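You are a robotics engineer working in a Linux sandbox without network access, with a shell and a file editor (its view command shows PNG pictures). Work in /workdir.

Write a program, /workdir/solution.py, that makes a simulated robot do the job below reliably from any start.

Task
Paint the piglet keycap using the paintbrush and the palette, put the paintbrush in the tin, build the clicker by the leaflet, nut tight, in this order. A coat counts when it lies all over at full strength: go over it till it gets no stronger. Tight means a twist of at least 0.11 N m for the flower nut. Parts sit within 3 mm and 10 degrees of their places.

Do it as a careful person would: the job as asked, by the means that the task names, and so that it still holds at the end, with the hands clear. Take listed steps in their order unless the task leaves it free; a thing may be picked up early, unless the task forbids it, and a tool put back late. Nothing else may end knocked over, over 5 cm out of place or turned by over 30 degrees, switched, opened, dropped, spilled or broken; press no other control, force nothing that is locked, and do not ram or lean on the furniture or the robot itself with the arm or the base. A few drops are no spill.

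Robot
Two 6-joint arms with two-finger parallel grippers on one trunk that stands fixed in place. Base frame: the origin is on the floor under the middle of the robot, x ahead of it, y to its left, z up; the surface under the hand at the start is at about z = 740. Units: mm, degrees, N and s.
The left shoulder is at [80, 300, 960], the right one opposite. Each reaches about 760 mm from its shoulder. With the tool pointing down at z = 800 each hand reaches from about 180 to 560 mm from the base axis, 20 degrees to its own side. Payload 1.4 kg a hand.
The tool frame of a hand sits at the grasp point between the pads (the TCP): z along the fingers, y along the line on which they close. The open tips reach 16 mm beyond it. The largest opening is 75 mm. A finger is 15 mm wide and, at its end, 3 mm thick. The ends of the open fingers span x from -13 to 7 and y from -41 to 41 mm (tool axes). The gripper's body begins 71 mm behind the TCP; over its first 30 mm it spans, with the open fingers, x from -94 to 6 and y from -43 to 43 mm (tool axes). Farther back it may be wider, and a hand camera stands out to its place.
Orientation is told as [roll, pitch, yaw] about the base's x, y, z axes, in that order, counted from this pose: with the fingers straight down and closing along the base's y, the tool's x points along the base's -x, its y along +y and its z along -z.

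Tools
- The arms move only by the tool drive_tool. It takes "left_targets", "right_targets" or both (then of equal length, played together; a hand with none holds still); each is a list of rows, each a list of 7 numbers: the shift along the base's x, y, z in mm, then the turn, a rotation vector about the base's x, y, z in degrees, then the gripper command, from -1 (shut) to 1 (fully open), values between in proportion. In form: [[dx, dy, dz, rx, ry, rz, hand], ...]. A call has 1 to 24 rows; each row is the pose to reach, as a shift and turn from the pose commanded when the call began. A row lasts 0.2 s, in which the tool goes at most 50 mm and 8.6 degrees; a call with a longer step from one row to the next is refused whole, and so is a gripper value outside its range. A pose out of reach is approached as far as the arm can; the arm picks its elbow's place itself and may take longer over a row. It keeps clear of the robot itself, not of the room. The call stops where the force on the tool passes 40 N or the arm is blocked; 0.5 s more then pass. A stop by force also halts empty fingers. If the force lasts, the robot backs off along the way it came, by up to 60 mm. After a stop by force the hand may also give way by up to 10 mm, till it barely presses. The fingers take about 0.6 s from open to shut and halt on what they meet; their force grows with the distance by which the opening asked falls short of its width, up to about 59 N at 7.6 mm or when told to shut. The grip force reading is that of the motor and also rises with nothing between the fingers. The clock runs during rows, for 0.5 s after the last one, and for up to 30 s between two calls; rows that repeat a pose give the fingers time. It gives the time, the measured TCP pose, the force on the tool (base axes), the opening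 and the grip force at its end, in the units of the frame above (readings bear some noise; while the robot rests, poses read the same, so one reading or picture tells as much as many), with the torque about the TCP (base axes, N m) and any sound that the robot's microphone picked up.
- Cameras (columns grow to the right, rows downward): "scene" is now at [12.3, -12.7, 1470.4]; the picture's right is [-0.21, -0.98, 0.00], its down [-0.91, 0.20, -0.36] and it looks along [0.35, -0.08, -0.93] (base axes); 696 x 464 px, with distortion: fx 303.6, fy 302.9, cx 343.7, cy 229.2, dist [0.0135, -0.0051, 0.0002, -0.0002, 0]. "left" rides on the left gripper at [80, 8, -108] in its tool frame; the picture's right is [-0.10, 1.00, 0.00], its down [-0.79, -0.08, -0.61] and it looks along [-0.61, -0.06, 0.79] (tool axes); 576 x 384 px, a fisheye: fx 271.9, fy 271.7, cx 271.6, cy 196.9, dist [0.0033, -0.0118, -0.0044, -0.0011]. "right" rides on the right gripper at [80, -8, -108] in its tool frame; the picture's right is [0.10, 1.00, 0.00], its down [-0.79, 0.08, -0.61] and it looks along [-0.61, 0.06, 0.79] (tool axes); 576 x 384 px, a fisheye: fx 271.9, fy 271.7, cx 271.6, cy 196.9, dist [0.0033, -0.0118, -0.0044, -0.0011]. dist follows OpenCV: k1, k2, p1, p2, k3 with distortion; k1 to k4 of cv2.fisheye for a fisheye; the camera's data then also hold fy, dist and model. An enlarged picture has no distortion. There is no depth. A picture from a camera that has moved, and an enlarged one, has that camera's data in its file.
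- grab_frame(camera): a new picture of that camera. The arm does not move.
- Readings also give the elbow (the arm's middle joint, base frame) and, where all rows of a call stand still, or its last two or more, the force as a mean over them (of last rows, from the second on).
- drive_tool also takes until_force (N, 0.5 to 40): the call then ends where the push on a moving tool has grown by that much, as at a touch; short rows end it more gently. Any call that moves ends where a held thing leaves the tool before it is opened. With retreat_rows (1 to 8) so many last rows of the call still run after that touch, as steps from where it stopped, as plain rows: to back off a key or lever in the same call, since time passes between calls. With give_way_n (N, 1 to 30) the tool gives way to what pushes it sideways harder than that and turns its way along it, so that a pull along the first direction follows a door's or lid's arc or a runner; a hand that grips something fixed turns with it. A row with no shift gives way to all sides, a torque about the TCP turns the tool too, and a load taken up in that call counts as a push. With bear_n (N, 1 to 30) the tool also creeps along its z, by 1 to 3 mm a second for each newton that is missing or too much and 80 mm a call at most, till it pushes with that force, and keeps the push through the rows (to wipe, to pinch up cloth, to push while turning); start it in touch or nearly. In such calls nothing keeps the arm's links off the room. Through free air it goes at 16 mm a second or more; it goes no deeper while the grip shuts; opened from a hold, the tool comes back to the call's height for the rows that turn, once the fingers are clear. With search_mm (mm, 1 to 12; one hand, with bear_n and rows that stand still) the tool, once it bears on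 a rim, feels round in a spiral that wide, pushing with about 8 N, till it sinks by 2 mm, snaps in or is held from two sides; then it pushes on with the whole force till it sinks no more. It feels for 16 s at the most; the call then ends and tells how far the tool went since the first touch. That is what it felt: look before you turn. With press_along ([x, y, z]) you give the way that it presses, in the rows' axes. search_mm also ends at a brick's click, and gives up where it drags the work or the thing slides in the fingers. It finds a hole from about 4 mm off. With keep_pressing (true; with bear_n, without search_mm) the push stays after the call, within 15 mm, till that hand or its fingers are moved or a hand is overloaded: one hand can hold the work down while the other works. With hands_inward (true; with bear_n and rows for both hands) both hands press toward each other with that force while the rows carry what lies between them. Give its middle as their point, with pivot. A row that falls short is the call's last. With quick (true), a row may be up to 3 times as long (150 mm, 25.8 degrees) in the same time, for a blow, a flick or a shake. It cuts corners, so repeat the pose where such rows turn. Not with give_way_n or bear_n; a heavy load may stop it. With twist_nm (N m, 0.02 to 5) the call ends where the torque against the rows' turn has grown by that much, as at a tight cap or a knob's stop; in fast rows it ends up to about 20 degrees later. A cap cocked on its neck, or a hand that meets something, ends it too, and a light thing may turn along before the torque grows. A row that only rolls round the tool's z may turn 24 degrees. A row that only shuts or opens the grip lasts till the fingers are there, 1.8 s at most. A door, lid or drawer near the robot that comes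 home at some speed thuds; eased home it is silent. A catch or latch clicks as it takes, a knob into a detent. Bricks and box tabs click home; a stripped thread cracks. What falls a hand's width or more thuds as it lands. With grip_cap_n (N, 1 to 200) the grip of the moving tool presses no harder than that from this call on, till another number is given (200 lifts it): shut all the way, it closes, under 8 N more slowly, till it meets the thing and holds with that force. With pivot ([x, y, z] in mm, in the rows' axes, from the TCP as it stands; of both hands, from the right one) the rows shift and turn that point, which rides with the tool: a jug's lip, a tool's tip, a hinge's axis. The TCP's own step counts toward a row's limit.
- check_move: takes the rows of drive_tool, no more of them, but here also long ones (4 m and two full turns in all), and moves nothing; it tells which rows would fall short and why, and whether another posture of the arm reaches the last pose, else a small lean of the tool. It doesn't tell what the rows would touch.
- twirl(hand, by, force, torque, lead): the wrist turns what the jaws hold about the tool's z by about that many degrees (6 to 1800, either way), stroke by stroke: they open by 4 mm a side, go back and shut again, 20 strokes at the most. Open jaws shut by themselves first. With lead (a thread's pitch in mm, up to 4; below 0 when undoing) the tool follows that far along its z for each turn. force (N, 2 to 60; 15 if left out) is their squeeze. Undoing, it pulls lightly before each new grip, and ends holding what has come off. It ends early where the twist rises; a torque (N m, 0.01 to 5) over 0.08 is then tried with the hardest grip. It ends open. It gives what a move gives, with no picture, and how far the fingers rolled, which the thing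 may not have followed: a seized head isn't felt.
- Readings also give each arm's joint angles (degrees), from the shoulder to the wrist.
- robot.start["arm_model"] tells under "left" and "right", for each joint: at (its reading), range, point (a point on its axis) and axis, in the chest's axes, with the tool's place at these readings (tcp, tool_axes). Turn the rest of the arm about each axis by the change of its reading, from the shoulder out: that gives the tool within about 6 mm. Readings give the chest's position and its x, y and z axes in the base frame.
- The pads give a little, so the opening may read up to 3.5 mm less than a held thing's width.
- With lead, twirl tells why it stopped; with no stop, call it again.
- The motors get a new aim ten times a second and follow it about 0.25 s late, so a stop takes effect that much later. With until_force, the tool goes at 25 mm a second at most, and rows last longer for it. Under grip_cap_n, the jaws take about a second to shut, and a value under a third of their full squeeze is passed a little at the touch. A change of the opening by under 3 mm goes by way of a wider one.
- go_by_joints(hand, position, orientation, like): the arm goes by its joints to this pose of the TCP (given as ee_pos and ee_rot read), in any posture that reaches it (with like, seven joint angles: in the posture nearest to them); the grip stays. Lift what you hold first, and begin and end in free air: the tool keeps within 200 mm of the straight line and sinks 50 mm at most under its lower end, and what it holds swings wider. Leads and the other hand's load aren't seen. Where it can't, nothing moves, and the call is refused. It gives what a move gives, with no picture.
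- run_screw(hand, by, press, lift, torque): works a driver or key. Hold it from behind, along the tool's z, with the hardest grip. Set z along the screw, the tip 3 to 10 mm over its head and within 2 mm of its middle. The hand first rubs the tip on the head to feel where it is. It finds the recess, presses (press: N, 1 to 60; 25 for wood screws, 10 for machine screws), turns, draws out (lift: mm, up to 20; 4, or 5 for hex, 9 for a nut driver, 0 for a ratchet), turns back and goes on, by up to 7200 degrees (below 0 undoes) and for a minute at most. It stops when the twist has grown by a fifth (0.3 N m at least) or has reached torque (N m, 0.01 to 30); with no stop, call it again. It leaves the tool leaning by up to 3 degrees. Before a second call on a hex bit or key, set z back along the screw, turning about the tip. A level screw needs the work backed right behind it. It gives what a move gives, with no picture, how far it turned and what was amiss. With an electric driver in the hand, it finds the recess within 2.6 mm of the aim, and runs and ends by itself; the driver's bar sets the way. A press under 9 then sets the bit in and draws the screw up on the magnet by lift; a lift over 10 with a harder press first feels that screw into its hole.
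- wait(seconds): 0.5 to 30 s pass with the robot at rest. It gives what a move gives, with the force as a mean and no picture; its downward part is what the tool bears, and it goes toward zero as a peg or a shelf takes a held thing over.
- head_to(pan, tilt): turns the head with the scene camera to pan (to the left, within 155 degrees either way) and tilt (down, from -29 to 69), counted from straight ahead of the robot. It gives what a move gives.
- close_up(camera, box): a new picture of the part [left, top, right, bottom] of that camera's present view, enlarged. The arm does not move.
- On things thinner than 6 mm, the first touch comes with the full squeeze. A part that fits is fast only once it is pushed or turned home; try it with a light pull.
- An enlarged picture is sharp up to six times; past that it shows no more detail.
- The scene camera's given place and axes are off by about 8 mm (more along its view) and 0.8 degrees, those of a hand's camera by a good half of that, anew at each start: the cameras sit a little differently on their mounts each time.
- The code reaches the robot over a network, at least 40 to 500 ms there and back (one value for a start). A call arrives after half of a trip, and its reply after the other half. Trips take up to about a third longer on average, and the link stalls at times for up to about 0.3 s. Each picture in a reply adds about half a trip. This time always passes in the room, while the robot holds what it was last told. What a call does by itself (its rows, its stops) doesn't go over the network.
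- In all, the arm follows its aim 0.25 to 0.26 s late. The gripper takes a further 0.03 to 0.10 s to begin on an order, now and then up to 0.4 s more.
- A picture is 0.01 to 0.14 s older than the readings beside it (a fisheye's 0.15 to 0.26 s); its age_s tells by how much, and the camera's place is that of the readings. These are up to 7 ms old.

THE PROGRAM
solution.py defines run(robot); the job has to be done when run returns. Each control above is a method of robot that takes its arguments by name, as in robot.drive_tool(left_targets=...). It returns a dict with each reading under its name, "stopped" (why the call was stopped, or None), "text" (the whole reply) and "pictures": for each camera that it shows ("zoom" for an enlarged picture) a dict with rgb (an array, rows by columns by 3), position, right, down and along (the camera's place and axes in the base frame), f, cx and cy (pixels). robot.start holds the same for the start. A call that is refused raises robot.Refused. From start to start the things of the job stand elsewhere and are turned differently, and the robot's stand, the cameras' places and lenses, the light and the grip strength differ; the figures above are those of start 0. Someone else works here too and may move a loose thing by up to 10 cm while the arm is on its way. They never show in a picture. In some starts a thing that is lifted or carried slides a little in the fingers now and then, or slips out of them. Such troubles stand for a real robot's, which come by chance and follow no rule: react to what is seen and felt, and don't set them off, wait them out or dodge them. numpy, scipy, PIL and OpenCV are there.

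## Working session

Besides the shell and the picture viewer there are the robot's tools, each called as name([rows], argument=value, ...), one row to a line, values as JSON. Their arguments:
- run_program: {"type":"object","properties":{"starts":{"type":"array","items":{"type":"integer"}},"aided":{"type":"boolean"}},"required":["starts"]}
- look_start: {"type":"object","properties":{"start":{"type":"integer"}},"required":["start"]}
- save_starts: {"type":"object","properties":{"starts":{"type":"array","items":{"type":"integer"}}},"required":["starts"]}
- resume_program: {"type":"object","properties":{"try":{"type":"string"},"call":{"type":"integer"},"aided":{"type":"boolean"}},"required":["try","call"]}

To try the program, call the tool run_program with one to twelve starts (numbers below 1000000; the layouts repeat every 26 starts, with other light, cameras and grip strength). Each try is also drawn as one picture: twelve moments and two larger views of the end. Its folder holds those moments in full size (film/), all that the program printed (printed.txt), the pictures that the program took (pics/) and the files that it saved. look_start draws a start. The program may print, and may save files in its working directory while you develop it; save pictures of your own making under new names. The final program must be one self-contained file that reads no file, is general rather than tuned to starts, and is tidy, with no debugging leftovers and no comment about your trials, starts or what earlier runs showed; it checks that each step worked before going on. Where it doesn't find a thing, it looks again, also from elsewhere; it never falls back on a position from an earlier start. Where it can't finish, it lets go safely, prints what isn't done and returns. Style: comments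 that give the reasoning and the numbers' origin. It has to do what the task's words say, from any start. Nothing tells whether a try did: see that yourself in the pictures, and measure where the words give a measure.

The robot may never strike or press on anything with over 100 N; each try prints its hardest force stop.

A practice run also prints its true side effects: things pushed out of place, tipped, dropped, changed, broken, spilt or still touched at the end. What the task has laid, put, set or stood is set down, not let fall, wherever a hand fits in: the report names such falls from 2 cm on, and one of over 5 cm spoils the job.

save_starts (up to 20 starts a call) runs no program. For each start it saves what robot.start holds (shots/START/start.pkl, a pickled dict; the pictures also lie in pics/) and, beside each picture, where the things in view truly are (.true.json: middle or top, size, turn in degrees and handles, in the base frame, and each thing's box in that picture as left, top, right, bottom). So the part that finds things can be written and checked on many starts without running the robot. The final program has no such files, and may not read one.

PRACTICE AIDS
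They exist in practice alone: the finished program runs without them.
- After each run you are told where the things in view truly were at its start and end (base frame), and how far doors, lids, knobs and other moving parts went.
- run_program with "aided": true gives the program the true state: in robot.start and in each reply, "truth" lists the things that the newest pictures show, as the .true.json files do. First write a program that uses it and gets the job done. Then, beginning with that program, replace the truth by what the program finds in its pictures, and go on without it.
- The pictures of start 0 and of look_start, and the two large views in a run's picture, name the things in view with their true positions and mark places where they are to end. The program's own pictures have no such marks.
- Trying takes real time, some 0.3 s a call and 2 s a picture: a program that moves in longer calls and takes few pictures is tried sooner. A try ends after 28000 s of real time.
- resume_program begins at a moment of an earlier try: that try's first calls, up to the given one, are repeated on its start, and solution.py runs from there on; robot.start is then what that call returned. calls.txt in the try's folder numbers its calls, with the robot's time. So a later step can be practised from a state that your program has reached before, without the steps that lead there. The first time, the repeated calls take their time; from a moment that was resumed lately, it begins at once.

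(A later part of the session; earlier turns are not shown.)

View /workdir/view/a.png

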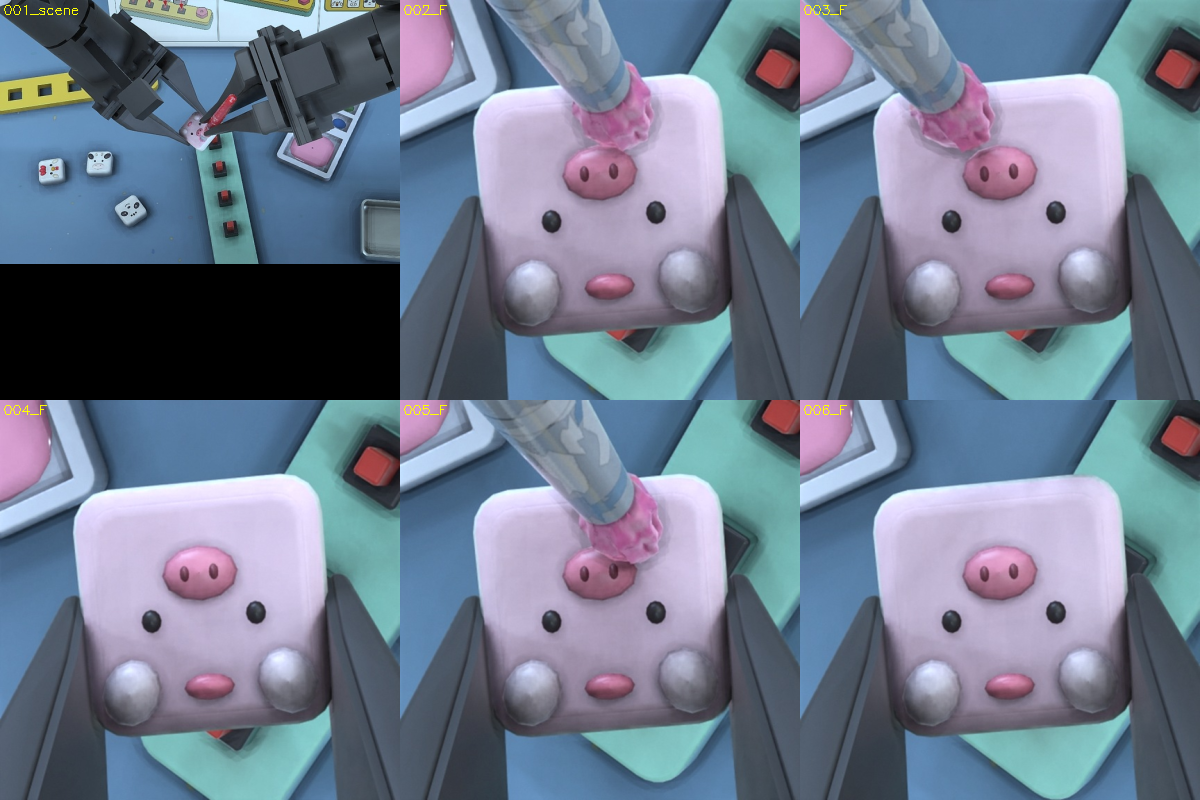

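```bash
cd /workdir && ls && ls runs | tail -30 && wc -l src/*.py dev/*.py
```

```text
dev
pics
runs
shots
solution.py
src
start0
view
003_start3
004_start3
005_start20
006_start14
006_start25
007_start25
008_start25
009_start25
010_start52
010_start55
010_start58
010_start61
010_start62
010_start65
010_start67
010_start73
010_start75
010_start76
011_start25
012_start25
013_start25
014_start25
015_start25
016_start25
017_start25
018_start25
019_start25
020_start25
021_start25
022_start25
   145 src/p1_geometry.py
   285 src/p2_shapes.py
   225 src/p3_vision.py
   260 src/p4_senses.py
   211 src/p5_motion.py
   162 src/p6_handling.py
    15 dev/build.py
    11 dev/d.py
    28 dev/e1.py
    27 dev/e2.py
    32 dev/e3.py
    29 dev/e4.py
    16 dev/e5.py
    22 dev/e6.py
   128 dev/fit0.py
    90 dev/lib.py
    16 dev/sheet.py
    80 dev/shim.py
    19 dev/t1.py
    15 dev/t2.py
    24 dev/t3.py
    25 dev/t4.py
    24 dev/t5.py
    48 dev/t6.py
    13 dev/t7.py
    11 dev/tab.py
    14 dev/u1.py
    19 dev/u2.py
    28 dev/u3.py
    25 dev/u4.py
    15 dev/u5.py
     7 dev/u6.py
    23 dev/u7.py
    31 dev/v.py
    15 dev/x1.py
    23 dev/x2.py
    29 dev/x3.py
    19 dev/x3b.py
    27 dev/x4.py
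    17 dev/x4b.py
    45 dev/x5.py
    14 dev/x5b.py
    55 dev/x6.py
    24 dev/x6b.py
    31 dev/xlib.py
  2422 total
```

```bash
cd /workdir && cat src/p1_geometry.py src/p2_shapes.py
```

```text
"""Paint the piglet keycap, lay the brush in the tin and build the clicker.

HEADER
"""
import itertools

import cv2
import numpy as np
from scipy.ndimage import gaussian_filter1d

TABLE_Z = 740.0
SIDE = {"left": 1.0, "right": -1.0}


class Trouble(Exception):
    """Something went wrong in a step, which may be tried again; the text says what."""


# ---------------------------------------------------------------------------------------------
# Poses (4 x 4 matrices; mm and degrees)
# ---------------------------------------------------------------------------------------------

def turn(vector):
    """The 4 x 4 turn about a rotation vector."""
    pose = np.eye(4)
    pose[:3, :3] = cv2.Rodrigues(np.radians(np.asarray(vector, float)))[0]
    return pose


def rx(angle):
    return turn((angle, 0, 0))


def ry(angle):
    return turn((0, angle, 0))


def rz(angle):
    return turn((0, 0, angle))


def at(x, y, z):
    pose = np.eye(4)
    pose[:3, 3] = x, y, z
    return pose


def up(height):
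    return at(0, 0, height)


def on_table(x, y, yaw):
    return at(x, y, TABLE_Z) @ rz(yaw)


def inv(pose):
    return np.linalg.inv(pose)


def apply(pose, points):
    return np.asarray(points, float) @ pose[:3, :3].T + pose[:3, 3]


def to_pose(six):
    """A shift and a rotation vector as a pose."""
    return at(*six[:3]) @ turn(six[3:])


def to_six(pose):
    return np.r_[pose[:3, 3], np.degrees(cv2.Rodrigues(pose[:3, :3].copy())[0][:, 0])]


def gap(start, end):
    """Where `end` lies in the frame of `start`."""
    return to_six(inv(start) @ end)


def shift_between(start, end):
    """The shift and turn in the base's axes, as drive_tool takes them."""
    return np.r_[end[:3, 3] - start[:3, 3], to_six(end @ inv(start))[3:]]


def yaw_of(pose):
    return np.degrees(np.arctan2(pose[1, 0], pose[0, 0]))


def tilt_of(pose):
    return np.degrees(np.arccos(np.clip(pose[2, 2], -1, 1)))


def norm(vectors):
    return np.linalg.norm(vectors, axis=-1)


def unit(vectors):
    return vectors / (norm(vectors)[..., None] + 1e-12)


# ---------------------------------------------------------------------------------------------
# Arm kinematics. The lengths are those of robot.start["arm_model"]. The joints are counted as
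# swing, shoulder, elbow, wrist pitch, wrist tilt and roll, alike for both arms.
# ---------------------------------------------------------------------------------------------

DOWN = np.diag([-1.0, 1.0, -1.0, 1.0])      # the tool with its fingers straight down
SHOULDER_OUT, UPPER_ARM, FOREARM, ELBOW_BEND, WRIST_DROP = 20.0, 264.0, 252.24, 13.76, 74.3
WRIST_TO_TCP = at(44.0, 0.0, 166.0)


def arm_root(side):
    return at(60.0, 300.0 * SIDE[side], 960.0)


def arm_frames(side, q):
    """The frames of the elbow, the wrist's pitch joint and the tool."""
    elbow = arm_root(side) @ rz(q[0]) @ at(SHOULDER_OUT, 0, 0) @ ry(q[1]) @ up(UPPER_ARM)
    wrist = elbow @ ry(q[2] - ELBOW_BEND) @ up(FOREARM) @ ry(q[3] + ELBOW_BEND - 180)
    return elbow, wrist, wrist @ up(-WRIST_DROP) @ rx(q[4]) @ rz(q[5]) @ DOWN @ WRIST_TO_TCP


def forward(side, q):
    return arm_frames(side, q)[2]


def inverse(side, tool):
    """The joint angles with the elbow up; out of reach, the arm is stretched."""
    wrist = inv(arm_root(side)) @ tool @ inv(WRIST_TO_TCP) @ DOWN
    swing = np.degrees(np.arctan2(wrist[1, 3], wrist[0, 3]))
    m = rz(-swing) @ wrist
    pitch = np.arctan2(m[0, 2], m[2, 2])
    out = m[0, 3] - SHOULDER_OUT + WRIST_DROP * np.sin(pitch)
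    high = m[2, 3] + WRIST_DROP * np.cos(pitch)
    cosine = (out ** 2 + high ** 2 - UPPER_ARM ** 2 - FOREARM ** 2) / (2 * UPPER_ARM * FOREARM)
    cosine = min(1.0, max(-1.0, cosine))
    bend = np.arccos(cosine)
    shoulder = np.degrees(np.arctan2(out, high)
                          - np.arctan2(FOREARM * np.sin(bend), UPPER_ARM + FOREARM * cosine))
    elbow = np.degrees(bend) + ELBOW_BEND
    return np.array([swing, shoulder, elbow, np.degrees(pitch) + 180 - shoulder - elbow,
                     np.degrees(np.arcsin(-m[1, 2])), np.degrees(np.arctan2(m[1, 0], m[1, 1]))])


def joint_room(q):
    """Degrees left to the nearest joint limit; an elbow under 30 is too nearly straight."""
    return min(q[2] - 30, 175 - q[2], 88 - abs(q[3]), 88 - abs(q[4]), 118 - abs(q[5]))


# ---------------------------------------------------------------------------------------------
# The things as the cameras see them. Each has its frame at the middle of its underside, x along
# its length. All sizes are measured on the parts in enlarged pictures.
# ---------------------------------------------------------------------------------------------

SECTION_POINTS = 12


class Shape:
    """A thing's outline as short edge pieces.

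    A piece has a direction and a cross-section; the point of the section that stands out
    farthest as seen from the camera lies on the outline. `contrast` is the mix of red, green and
    blue that is higher inside the outline than outside. Solids hide the pieces of lower layers.
    """

    def __init__(self):
        self.sections = np.zeros((0, SECTION_POINTS, 3))
        self.directions = np.zeros((0, 3))
        self.contrasts = np.zeros((0, 3))
        self.layers = np.zeros(0)
        self.solids = []

    def add_pieces(self, sections, directions, contrast, layer):
        if contrast is None:
            return
        count = len(sections)
        pick = np.linspace(0, sections.shape[1] - 1, SECTION_POINTS).round().astype(int)
        self.sections = np.concatenate([self.sections, sections[:, pick]])
        self.directions = np.vstack([self.directions, np.broadcast_to(directions, (count, 3))])
        self.contrasts = np.vstack([self.contrasts, np.tile(contrast, (count, 1))])
        self.layers = np.r_[self.layers, np.full(count, layer)]

    def add_slab(self, outline, low, high, contrast, layer=0, top=0.0, foot=0.0, walls=False):
        """An outline drawn up from low to high, with its top and foot edges rounded."""
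        along = unit(np.roll(outline, -1, 0) - np.roll(outline, 1, 0))
        inward = np.cross((0, 0, 1), along)
        arc = np.linspace(0, np.pi / 2, SECTION_POINTS // 2)
        inset = np.r_[foot * (1 - np.cos(arc)), top * (1 - np.cos(arc))]
        height = np.r_[low + foot * (1 - np.sin(arc)), high - top * (1 - np.sin(arc))]
        sections = outline[:, None] + inward[:, None] * inset[:, None]
        sections[..., 2] = height
        self.add_pieces(sections, along, contrast, layer)
        self.solids.append((sections[:, [0, 5, 6, 9, 11]].reshape(-1, 3), layer))
        if walls:
            # Tall, narrow parts show mostly their upright edges.
            heading = np.radians(np.arange(15, 360, 30))
            outermost = outline[(outline[:, :2] @ [np.cos(heading), np.sin(heading)]).argmax(0)]
            rings = np.array([outermost + (0, 0, z) for z in np.arange(low + 1, high - top, 1.5)])
            for way in (1, -1):
                self.add_pieces(rings, (0, 0, way), contrast, layer)
        return self

    def add_rim(self, outline, height, contrast, layer=0):
        """A flat outline that hides nothing: a hole's mouth or a patch of colour."""
        along = unit(np.roll(outline, -1, 0) - np.roll(outline, 1, 0))
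        self.add_pieces(outline[:, None] + (0, 0, height), along, contrast, layer)
        return self

    def add_dome(self, middle, a, b, angle, height, contrast):
        around = np.linspace(0, 2 * np.pi, int(8 + 3 * (a + b)), endpoint=False)[:, None]
        rise = np.linspace(0, 1.3, SECTION_POINTS)
        sections = np.stack(np.broadcast_arrays(a * np.cos(around) * np.cos(rise),
                                                b * np.sin(around) * np.cos(rise),
                                                height * np.sin(rise)), -1)
        along = unit(np.c_[-a * np.sin(around), b * np.cos(around), 0 * around])
        self.add_pieces(apply(at(*middle) @ rz(angle), sections), apply(rz(angle), along),
                        contrast, 0)

    def add_line(self, start, end, contrast, spacing=1.5):
        """A straight edge, with the thing on its left as the camera sees it."""
        start, end = np.array(start, float), np.array(end, float)
        points = np.linspace(start, end, max(4, int(norm(end - start) / spacing)))[1:-1]
        self.add_pieces(points[:, None], unit(end - start), contrast, 0)

    def add_rod(self, xs, radii, contrast):
        """A round rod along x."""
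        x = np.arange(xs[0] + 1, xs[-1] - 0.9, 2.0)
        radius = np.interp(x, xs, radii)[:, None]
        arc = np.radians(np.linspace(-55, 55, SECTION_POINTS))
        for way in (1, -1):
            sections = np.stack(np.broadcast_arrays(x[:, None], -way * radius * np.cos(arc),
                                                    radius * np.sin(arc)), -1)
            self.add_pieces(sections, (way, 0, 0), contrast, 0)

    def add_shape(self, other, pose, layer=0, edges=True):
        if edges:
            self.sections = np.concatenate([self.sections, apply(pose, other.sections)])
            self.directions = np.vstack([self.directions, other.directions @ pose[:3, :3].T])
            self.contrasts = np.vstack([self.contrasts, other.contrasts])
            self.layers = np.r_[self.layers, other.layers + layer]
        self.solids += [(apply(pose, points), own + layer) for points, own in other.solids]
        return self

    def points(self):
        return self.sections.reshape(-1, 3)


def rounded(length, width, radius, spacing, x=0.0):
    """Evenly spaced points round a rectangle with rounded corners, anticlockwise."""
    angle = np.radians(np.concatenate([np.linspace(a, a + 90, 16) for a in (0, 90, 180, 270)]))
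    corner = np.repeat([(1, 1), (-1, 1), (-1, -1), (1, -1)], 16, 0)
    path = (corner * (length / 2 - radius, width / 2 - radius)
            + radius * np.c_[np.cos(angle), np.sin(angle)])
    path = np.vstack([path, path[0]])
    run = np.r_[0, np.cumsum(norm(np.diff(path, axis=0)))]
    where = np.linspace(0, run[-1], 4 * int(run[-1] / spacing / 4 + 1), endpoint=False)
    return np.c_[x + np.interp(where, run, path[:, 0]), np.interp(where, run, path[:, 1]),
                 0 * where]


# Contrasts against the blue table; each is about nil for the table's own colour, so that a
# shadow's edge does not count.
PALE, GREEN, YELLOW, RED = (1, 0, -0.6), (0, 1, -0.85), (0.5, 0.5, -0.7), (1, -0.5, -0.2)
DARK, RED_ON_PALE, HANDLE = (-0.33, -0.33, -0.33), (0, -0.5, -0.5), (1, -0.7, -0.3)

SWITCH_X = (-78.0, -40.0, -2.0, 36.0)
STUD_X = 85.0
BASE_TOP, HOUSING_TOP, STEM_TOP, STUD_TOP = 16.0, 26.0, 38.0, 35.7
COVER_HEIGHT, CAP_HEIGHT, NUT_HEIGHT = 8.0, 13.5, 14.0
BRUSH_RADIUS, BRUSH_TIP = 4.4, 97.0         # the tip from the middle
POOL_X = -30.0                              # the pink pool in the palette

# The leaflet's order from the far end to the nut, every face with its top to the base's +y.
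CAPS = ("hen", "cow", "panda", "piglet")

# The raised marks of each face: x (mirrored where not nil), y, half axes, angle, height and how
# much they darken the green channel.
FACES = {
    "hen": [(4.0, 8.4, 2.5, 3.7, -23, 1.55, 1), (0, 9.2, 2.24, 4.1, 0, 1.8, 1),
            (1.2, -8.0, 1.24, 2.2, 0, 0.75, 1), (5.5, -1.0, 1.44, 1.66, 0, 0.8, 1),
            (0, -3.4, 2.94, 2.34, 0, 1.4, 0.35)],
    "cow": [(10.1, 6.9, 4.4, 3.05, 42, 1.7, 1), (4.6, 0.5, 1.15, 1.32, 0, 0.8, 1)],
    "panda": [(8.5, 1.0, 4.3, 3.2, -35, 1.25, 1), (0, -2.5, 1.93, 1.35, 0, 0.8, 1),
              (3.0, 8.0, 1.14, 1.14, 0, 0.8, 1), (0, 8.5, 1.15, 1.53, 0, 0.8, 1)],
    "piglet": [(6.0, 1.0, 1.12, 1.3, 0, 0.75, 1), (0, -4.0, 4.3, 3.15, 0, 1.2, 0.45),
               (0, 9.0, 2.9, 1.6, 0, 1.0, 0.45)],
}


def face_marks(animal):
    for x, y, a, b, angle, height, ink in FACES[animal]:
        for mirror in (1, -1) if x else (1,):
            yield mirror * x, y, a, b, mirror * angle, height, ink


def cap_shape(animal=None):
    shape = Shape().add_slab(rounded(29, 29, 4.5, 1.0), 0, CAP_HEIGHT, PALE, top=2.8)
    for x, y, a, b, angle, height, _ in face_marks(animal) if animal else ():
        shape.add_dome((x, y, CAP_HEIGHT), a, b, angle, height, RED_ON_PALE)
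    return shape


def switches_shape(low=BASE_TOP):
    """The housings from the height `low` up, their stems and the stud."""
    shape = Shape()
    for x in SWITCH_X:
        shape.add_slab(rounded(15.6, 15.6, 1, 2, x), low, HOUSING_TOP, (0, -1, 0), 1, top=1,
                       walls=low < HOUSING_TOP - 3)
        shape.add_slab(rounded(6.5, 6.5, 0.5, 1.2, x), HOUSING_TOP, STEM_TOP, (1, -1, 0), 2,
                       top=0.5, walls=True)
    return shape


def base_shape():
    shape = switches_shape()
    shape.add_slab(rounded(215, 48, 10, 3), 0, BASE_TOP, GREEN, top=2, foot=1.5)
    return shape.add_slab(rounded(6, 6, 3, 1.2, STUD_X), 24.5, STUD_TOP, (1, -1, 0.3), 1,
                          top=1.5, walls=True)


def cover_shape(holes=True):
    shape = Shape().add_slab(rounded(211, 44, 9, 3), 0, COVER_HEIGHT, YELLOW, top=0.8)
    if holes:
        for x in SWITCH_X:
            shape.add_rim(rounded(17.3, 17.3, 0.1, 2, x), COVER_HEIGHT, (-0.6, -0.6, 0.4))
        shape.add_rim(rounded(7.6, 7.6, 3.8, 1.2, STUD_X), COVER_HEIGHT, (-0.6, -0.6, 0.4))
    return shape


def nut_shape():
    """Five lobes, one of them along +x, on a narrow collar that is hidden from above."""
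    around = np.linspace(0, 2 * np.pi, 80, endpoint=False)
    reach = 12.88 + 0.92 * np.cos(5 * around)
    outline = np.c_[reach * np.cos(around), reach * np.sin(around), 0 * around]
    shape = Shape().add_slab(outline, 3.6, NUT_HEIGHT, RED, top=0.4, foot=0.4)
    return shape.add_rim(rounded(6.86, 6.86, 3.43, 1), NUT_HEIGHT, (-1, -0.3, -0.3))


def brush_shape():
    """The red handle and the ferrule, the tip toward +x."""
    shape = Shape()
    shape.add_rod((-100, -75, -50, -25, 0, 25, 53), (2.5, 3.2, 3.7, 4.0, 4.3, 4.4, 4.3), HANDLE)
    shape.add_rod((53, 83), (4.3, 3.0), PALE)
    shape.add_line((53, -3, 3), (53, 3, 3), HANDLE, 0.6)
    shape.add_line((-100, 2, 0), (-100, -2, 0), HANDLE, 0.6)
    return Shape().add_shape(shape, up(BRUSH_RADIUS))


def palette_shape():
    """The flat top with the mouths of its wells; the walls are too dim to tell from the table."""
    shape = Shape().add_rim(rounded(126, 72, 6, 3), 10, (0.5, 0.3, 0))
    shape.add_rim(rounded(52, 60, 0.1, 3, POOL_X), 10, (0, -0.7, -0.3))
    for x, y in itertools.product((18, 46), (-16.5, 16.5)):
        shape.add_rim(rounded(22, 27, 0.1, 4, x) + (0, y, 0), 10, DARK)
    return shape


def leaflet_shape():
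    """The sheet, from the middle of its foot; it leans away along +x."""
    shape, top = Shape(), (LEAFLET_LEAN * 265, 0, 265)
    shape.add_line((0, 210, 0), (0, -210, 0), PALE, 6)
    shape.add_line((0, -210, 0), np.multiply(top, 0.3) + (0, -210, 0), PALE, 6)
    shape.add_line(np.multiply(top, 0.3) + (0, 210, 0), (0, 210, 0), PALE, 6)
    return shape


LEAFLET_LEAN = 0.5      # mm back for each mm up


class Kind:
    """What is known of a thing beforehand.

    size is its box. It is searched for by its patches (length, width, middle along x, colours),
    turned by each of yaws; they look the same if the thing lies in one of the ways `others`.
    The thing itself looks the same after a turn by `period`. Its underside lies at one of the
    heights `lifts` over the table.
    """

    def __init__(self, shape, size, patches, yaws, others=(rz(0),), period=360, lifts=(0.0,)):
        self.shape, self.size, self.patches, self.yaws = shape, np.array(size, float), patches, yaws
        self.others, self.period, self.lifts = others, period, lifts

    def corners(self):
        return np.array(list(itertools.product((-0.5, 0.5), (-0.5, 0.5), (0, 1)))) * self.size


EITHER_WAY = (rz(0), rz(180))
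REDS = ["pink", "rose", "red"]
KINDS = {
    "base": Kind(base_shape(), (215, 48, STEM_TOP), [(215, 48, 0, ["green"])], range(0, 180, 4),
                 EITHER_WAY),
    "cover": Kind(cover_shape(), (211, 44, COVER_HEIGHT), [(211, 44, 0, ["yellow", "wood"])],
                  range(0, 180, 4), EITHER_WAY),
    "leaflet": Kind(leaflet_shape(), (60, 420, 0), [(30, 420, 15, ["white"])], range(-20, 21, 2)),
    "tin": Kind(Shape().add_rim(rounded(250, 70, 8.4, 4), 18, PALE), (250, 70, 18),
                [(250, 70, 0, ["white"])], range(0, 180, 4), period=180),
    "palette": Kind(palette_shape(), (126, 72, 10),
                    [(126, 72, 0, ["white", "pink"]), (40, 46, POOL_X, REDS)], range(0, 360, 8)),
    # The brush lies on its rest, in the tin or on the table.
    "brush": Kind(brush_shape(), (200, 9, 9), [(153, 6, -23.5, REDS)], range(0, 180, 3),
                  [at(x, 0, 0) @ way for x in (-8, 0, 8) for way in (rz(0), rz(180) @ at(47, 0, 0))],
                  lifts=(17.6, 0.0)),
    "nut": Kind(nut_shape(), (27.6, 27.6, NUT_HEIGHT), [(23, 23, 0, REDS)], (0,),
                [rz(angle) for angle in (0, 18, 36, 54)], period=72),
    **{animal: Kind(cap_shape(animal), (29, 29, CAP_HEIGHT + 1.5),
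                    [(29, 29, 0, ["white", "pink", "rose"])], range(0, 90, 15)) for animal in CAPS},
}
BLANK_CAP = cap_shape()

# Cross-sections of a finger from its tip back: z, the rear edge's x and the thickness. The edge
# on the camera's side runs straight.
FINGER = [(15.6, -5.0, 3.0), (-11.0, -27.0, 7.7), (-40.4, -72.0, 20.0), (-66.0, -90.0, 26.0)]
FINGER_FRONT = 6.3


def finger_solids(width):
    """Both fingers as convex pieces in the tool's frame."""
    return [np.array([(x, way * (width / 2 + y), z) for z, rear, thick in sections
                      for x in (FINGER_FRONT, rear) for y in (0, thick)])
            for way in (1, -1) for sections in zip(FINGER, FINGER[1:])]


def fingers_shape(width):
    """The edges that outline the open fingers in the hand's own camera."""
    shape = Shape()
    for way in (1, -1):
        inner = [(rear, way * width / 2, z) for z, rear, _ in FINGER[1::-1]]
        outer = [(FINGER_FRONT, way * (width / 2 + thick), z) for z, _, thick in FINGER[:3]]
        path = (inner + [(FINGER_FRONT, way * width / 2, FINGER[0][0])] + outer)[::-way]
        for start, end in zip(path, path[1:]):
            shape.add_line(start, end, DARK, norm(np.subtract(start, end)) / 12)
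    return shape
```

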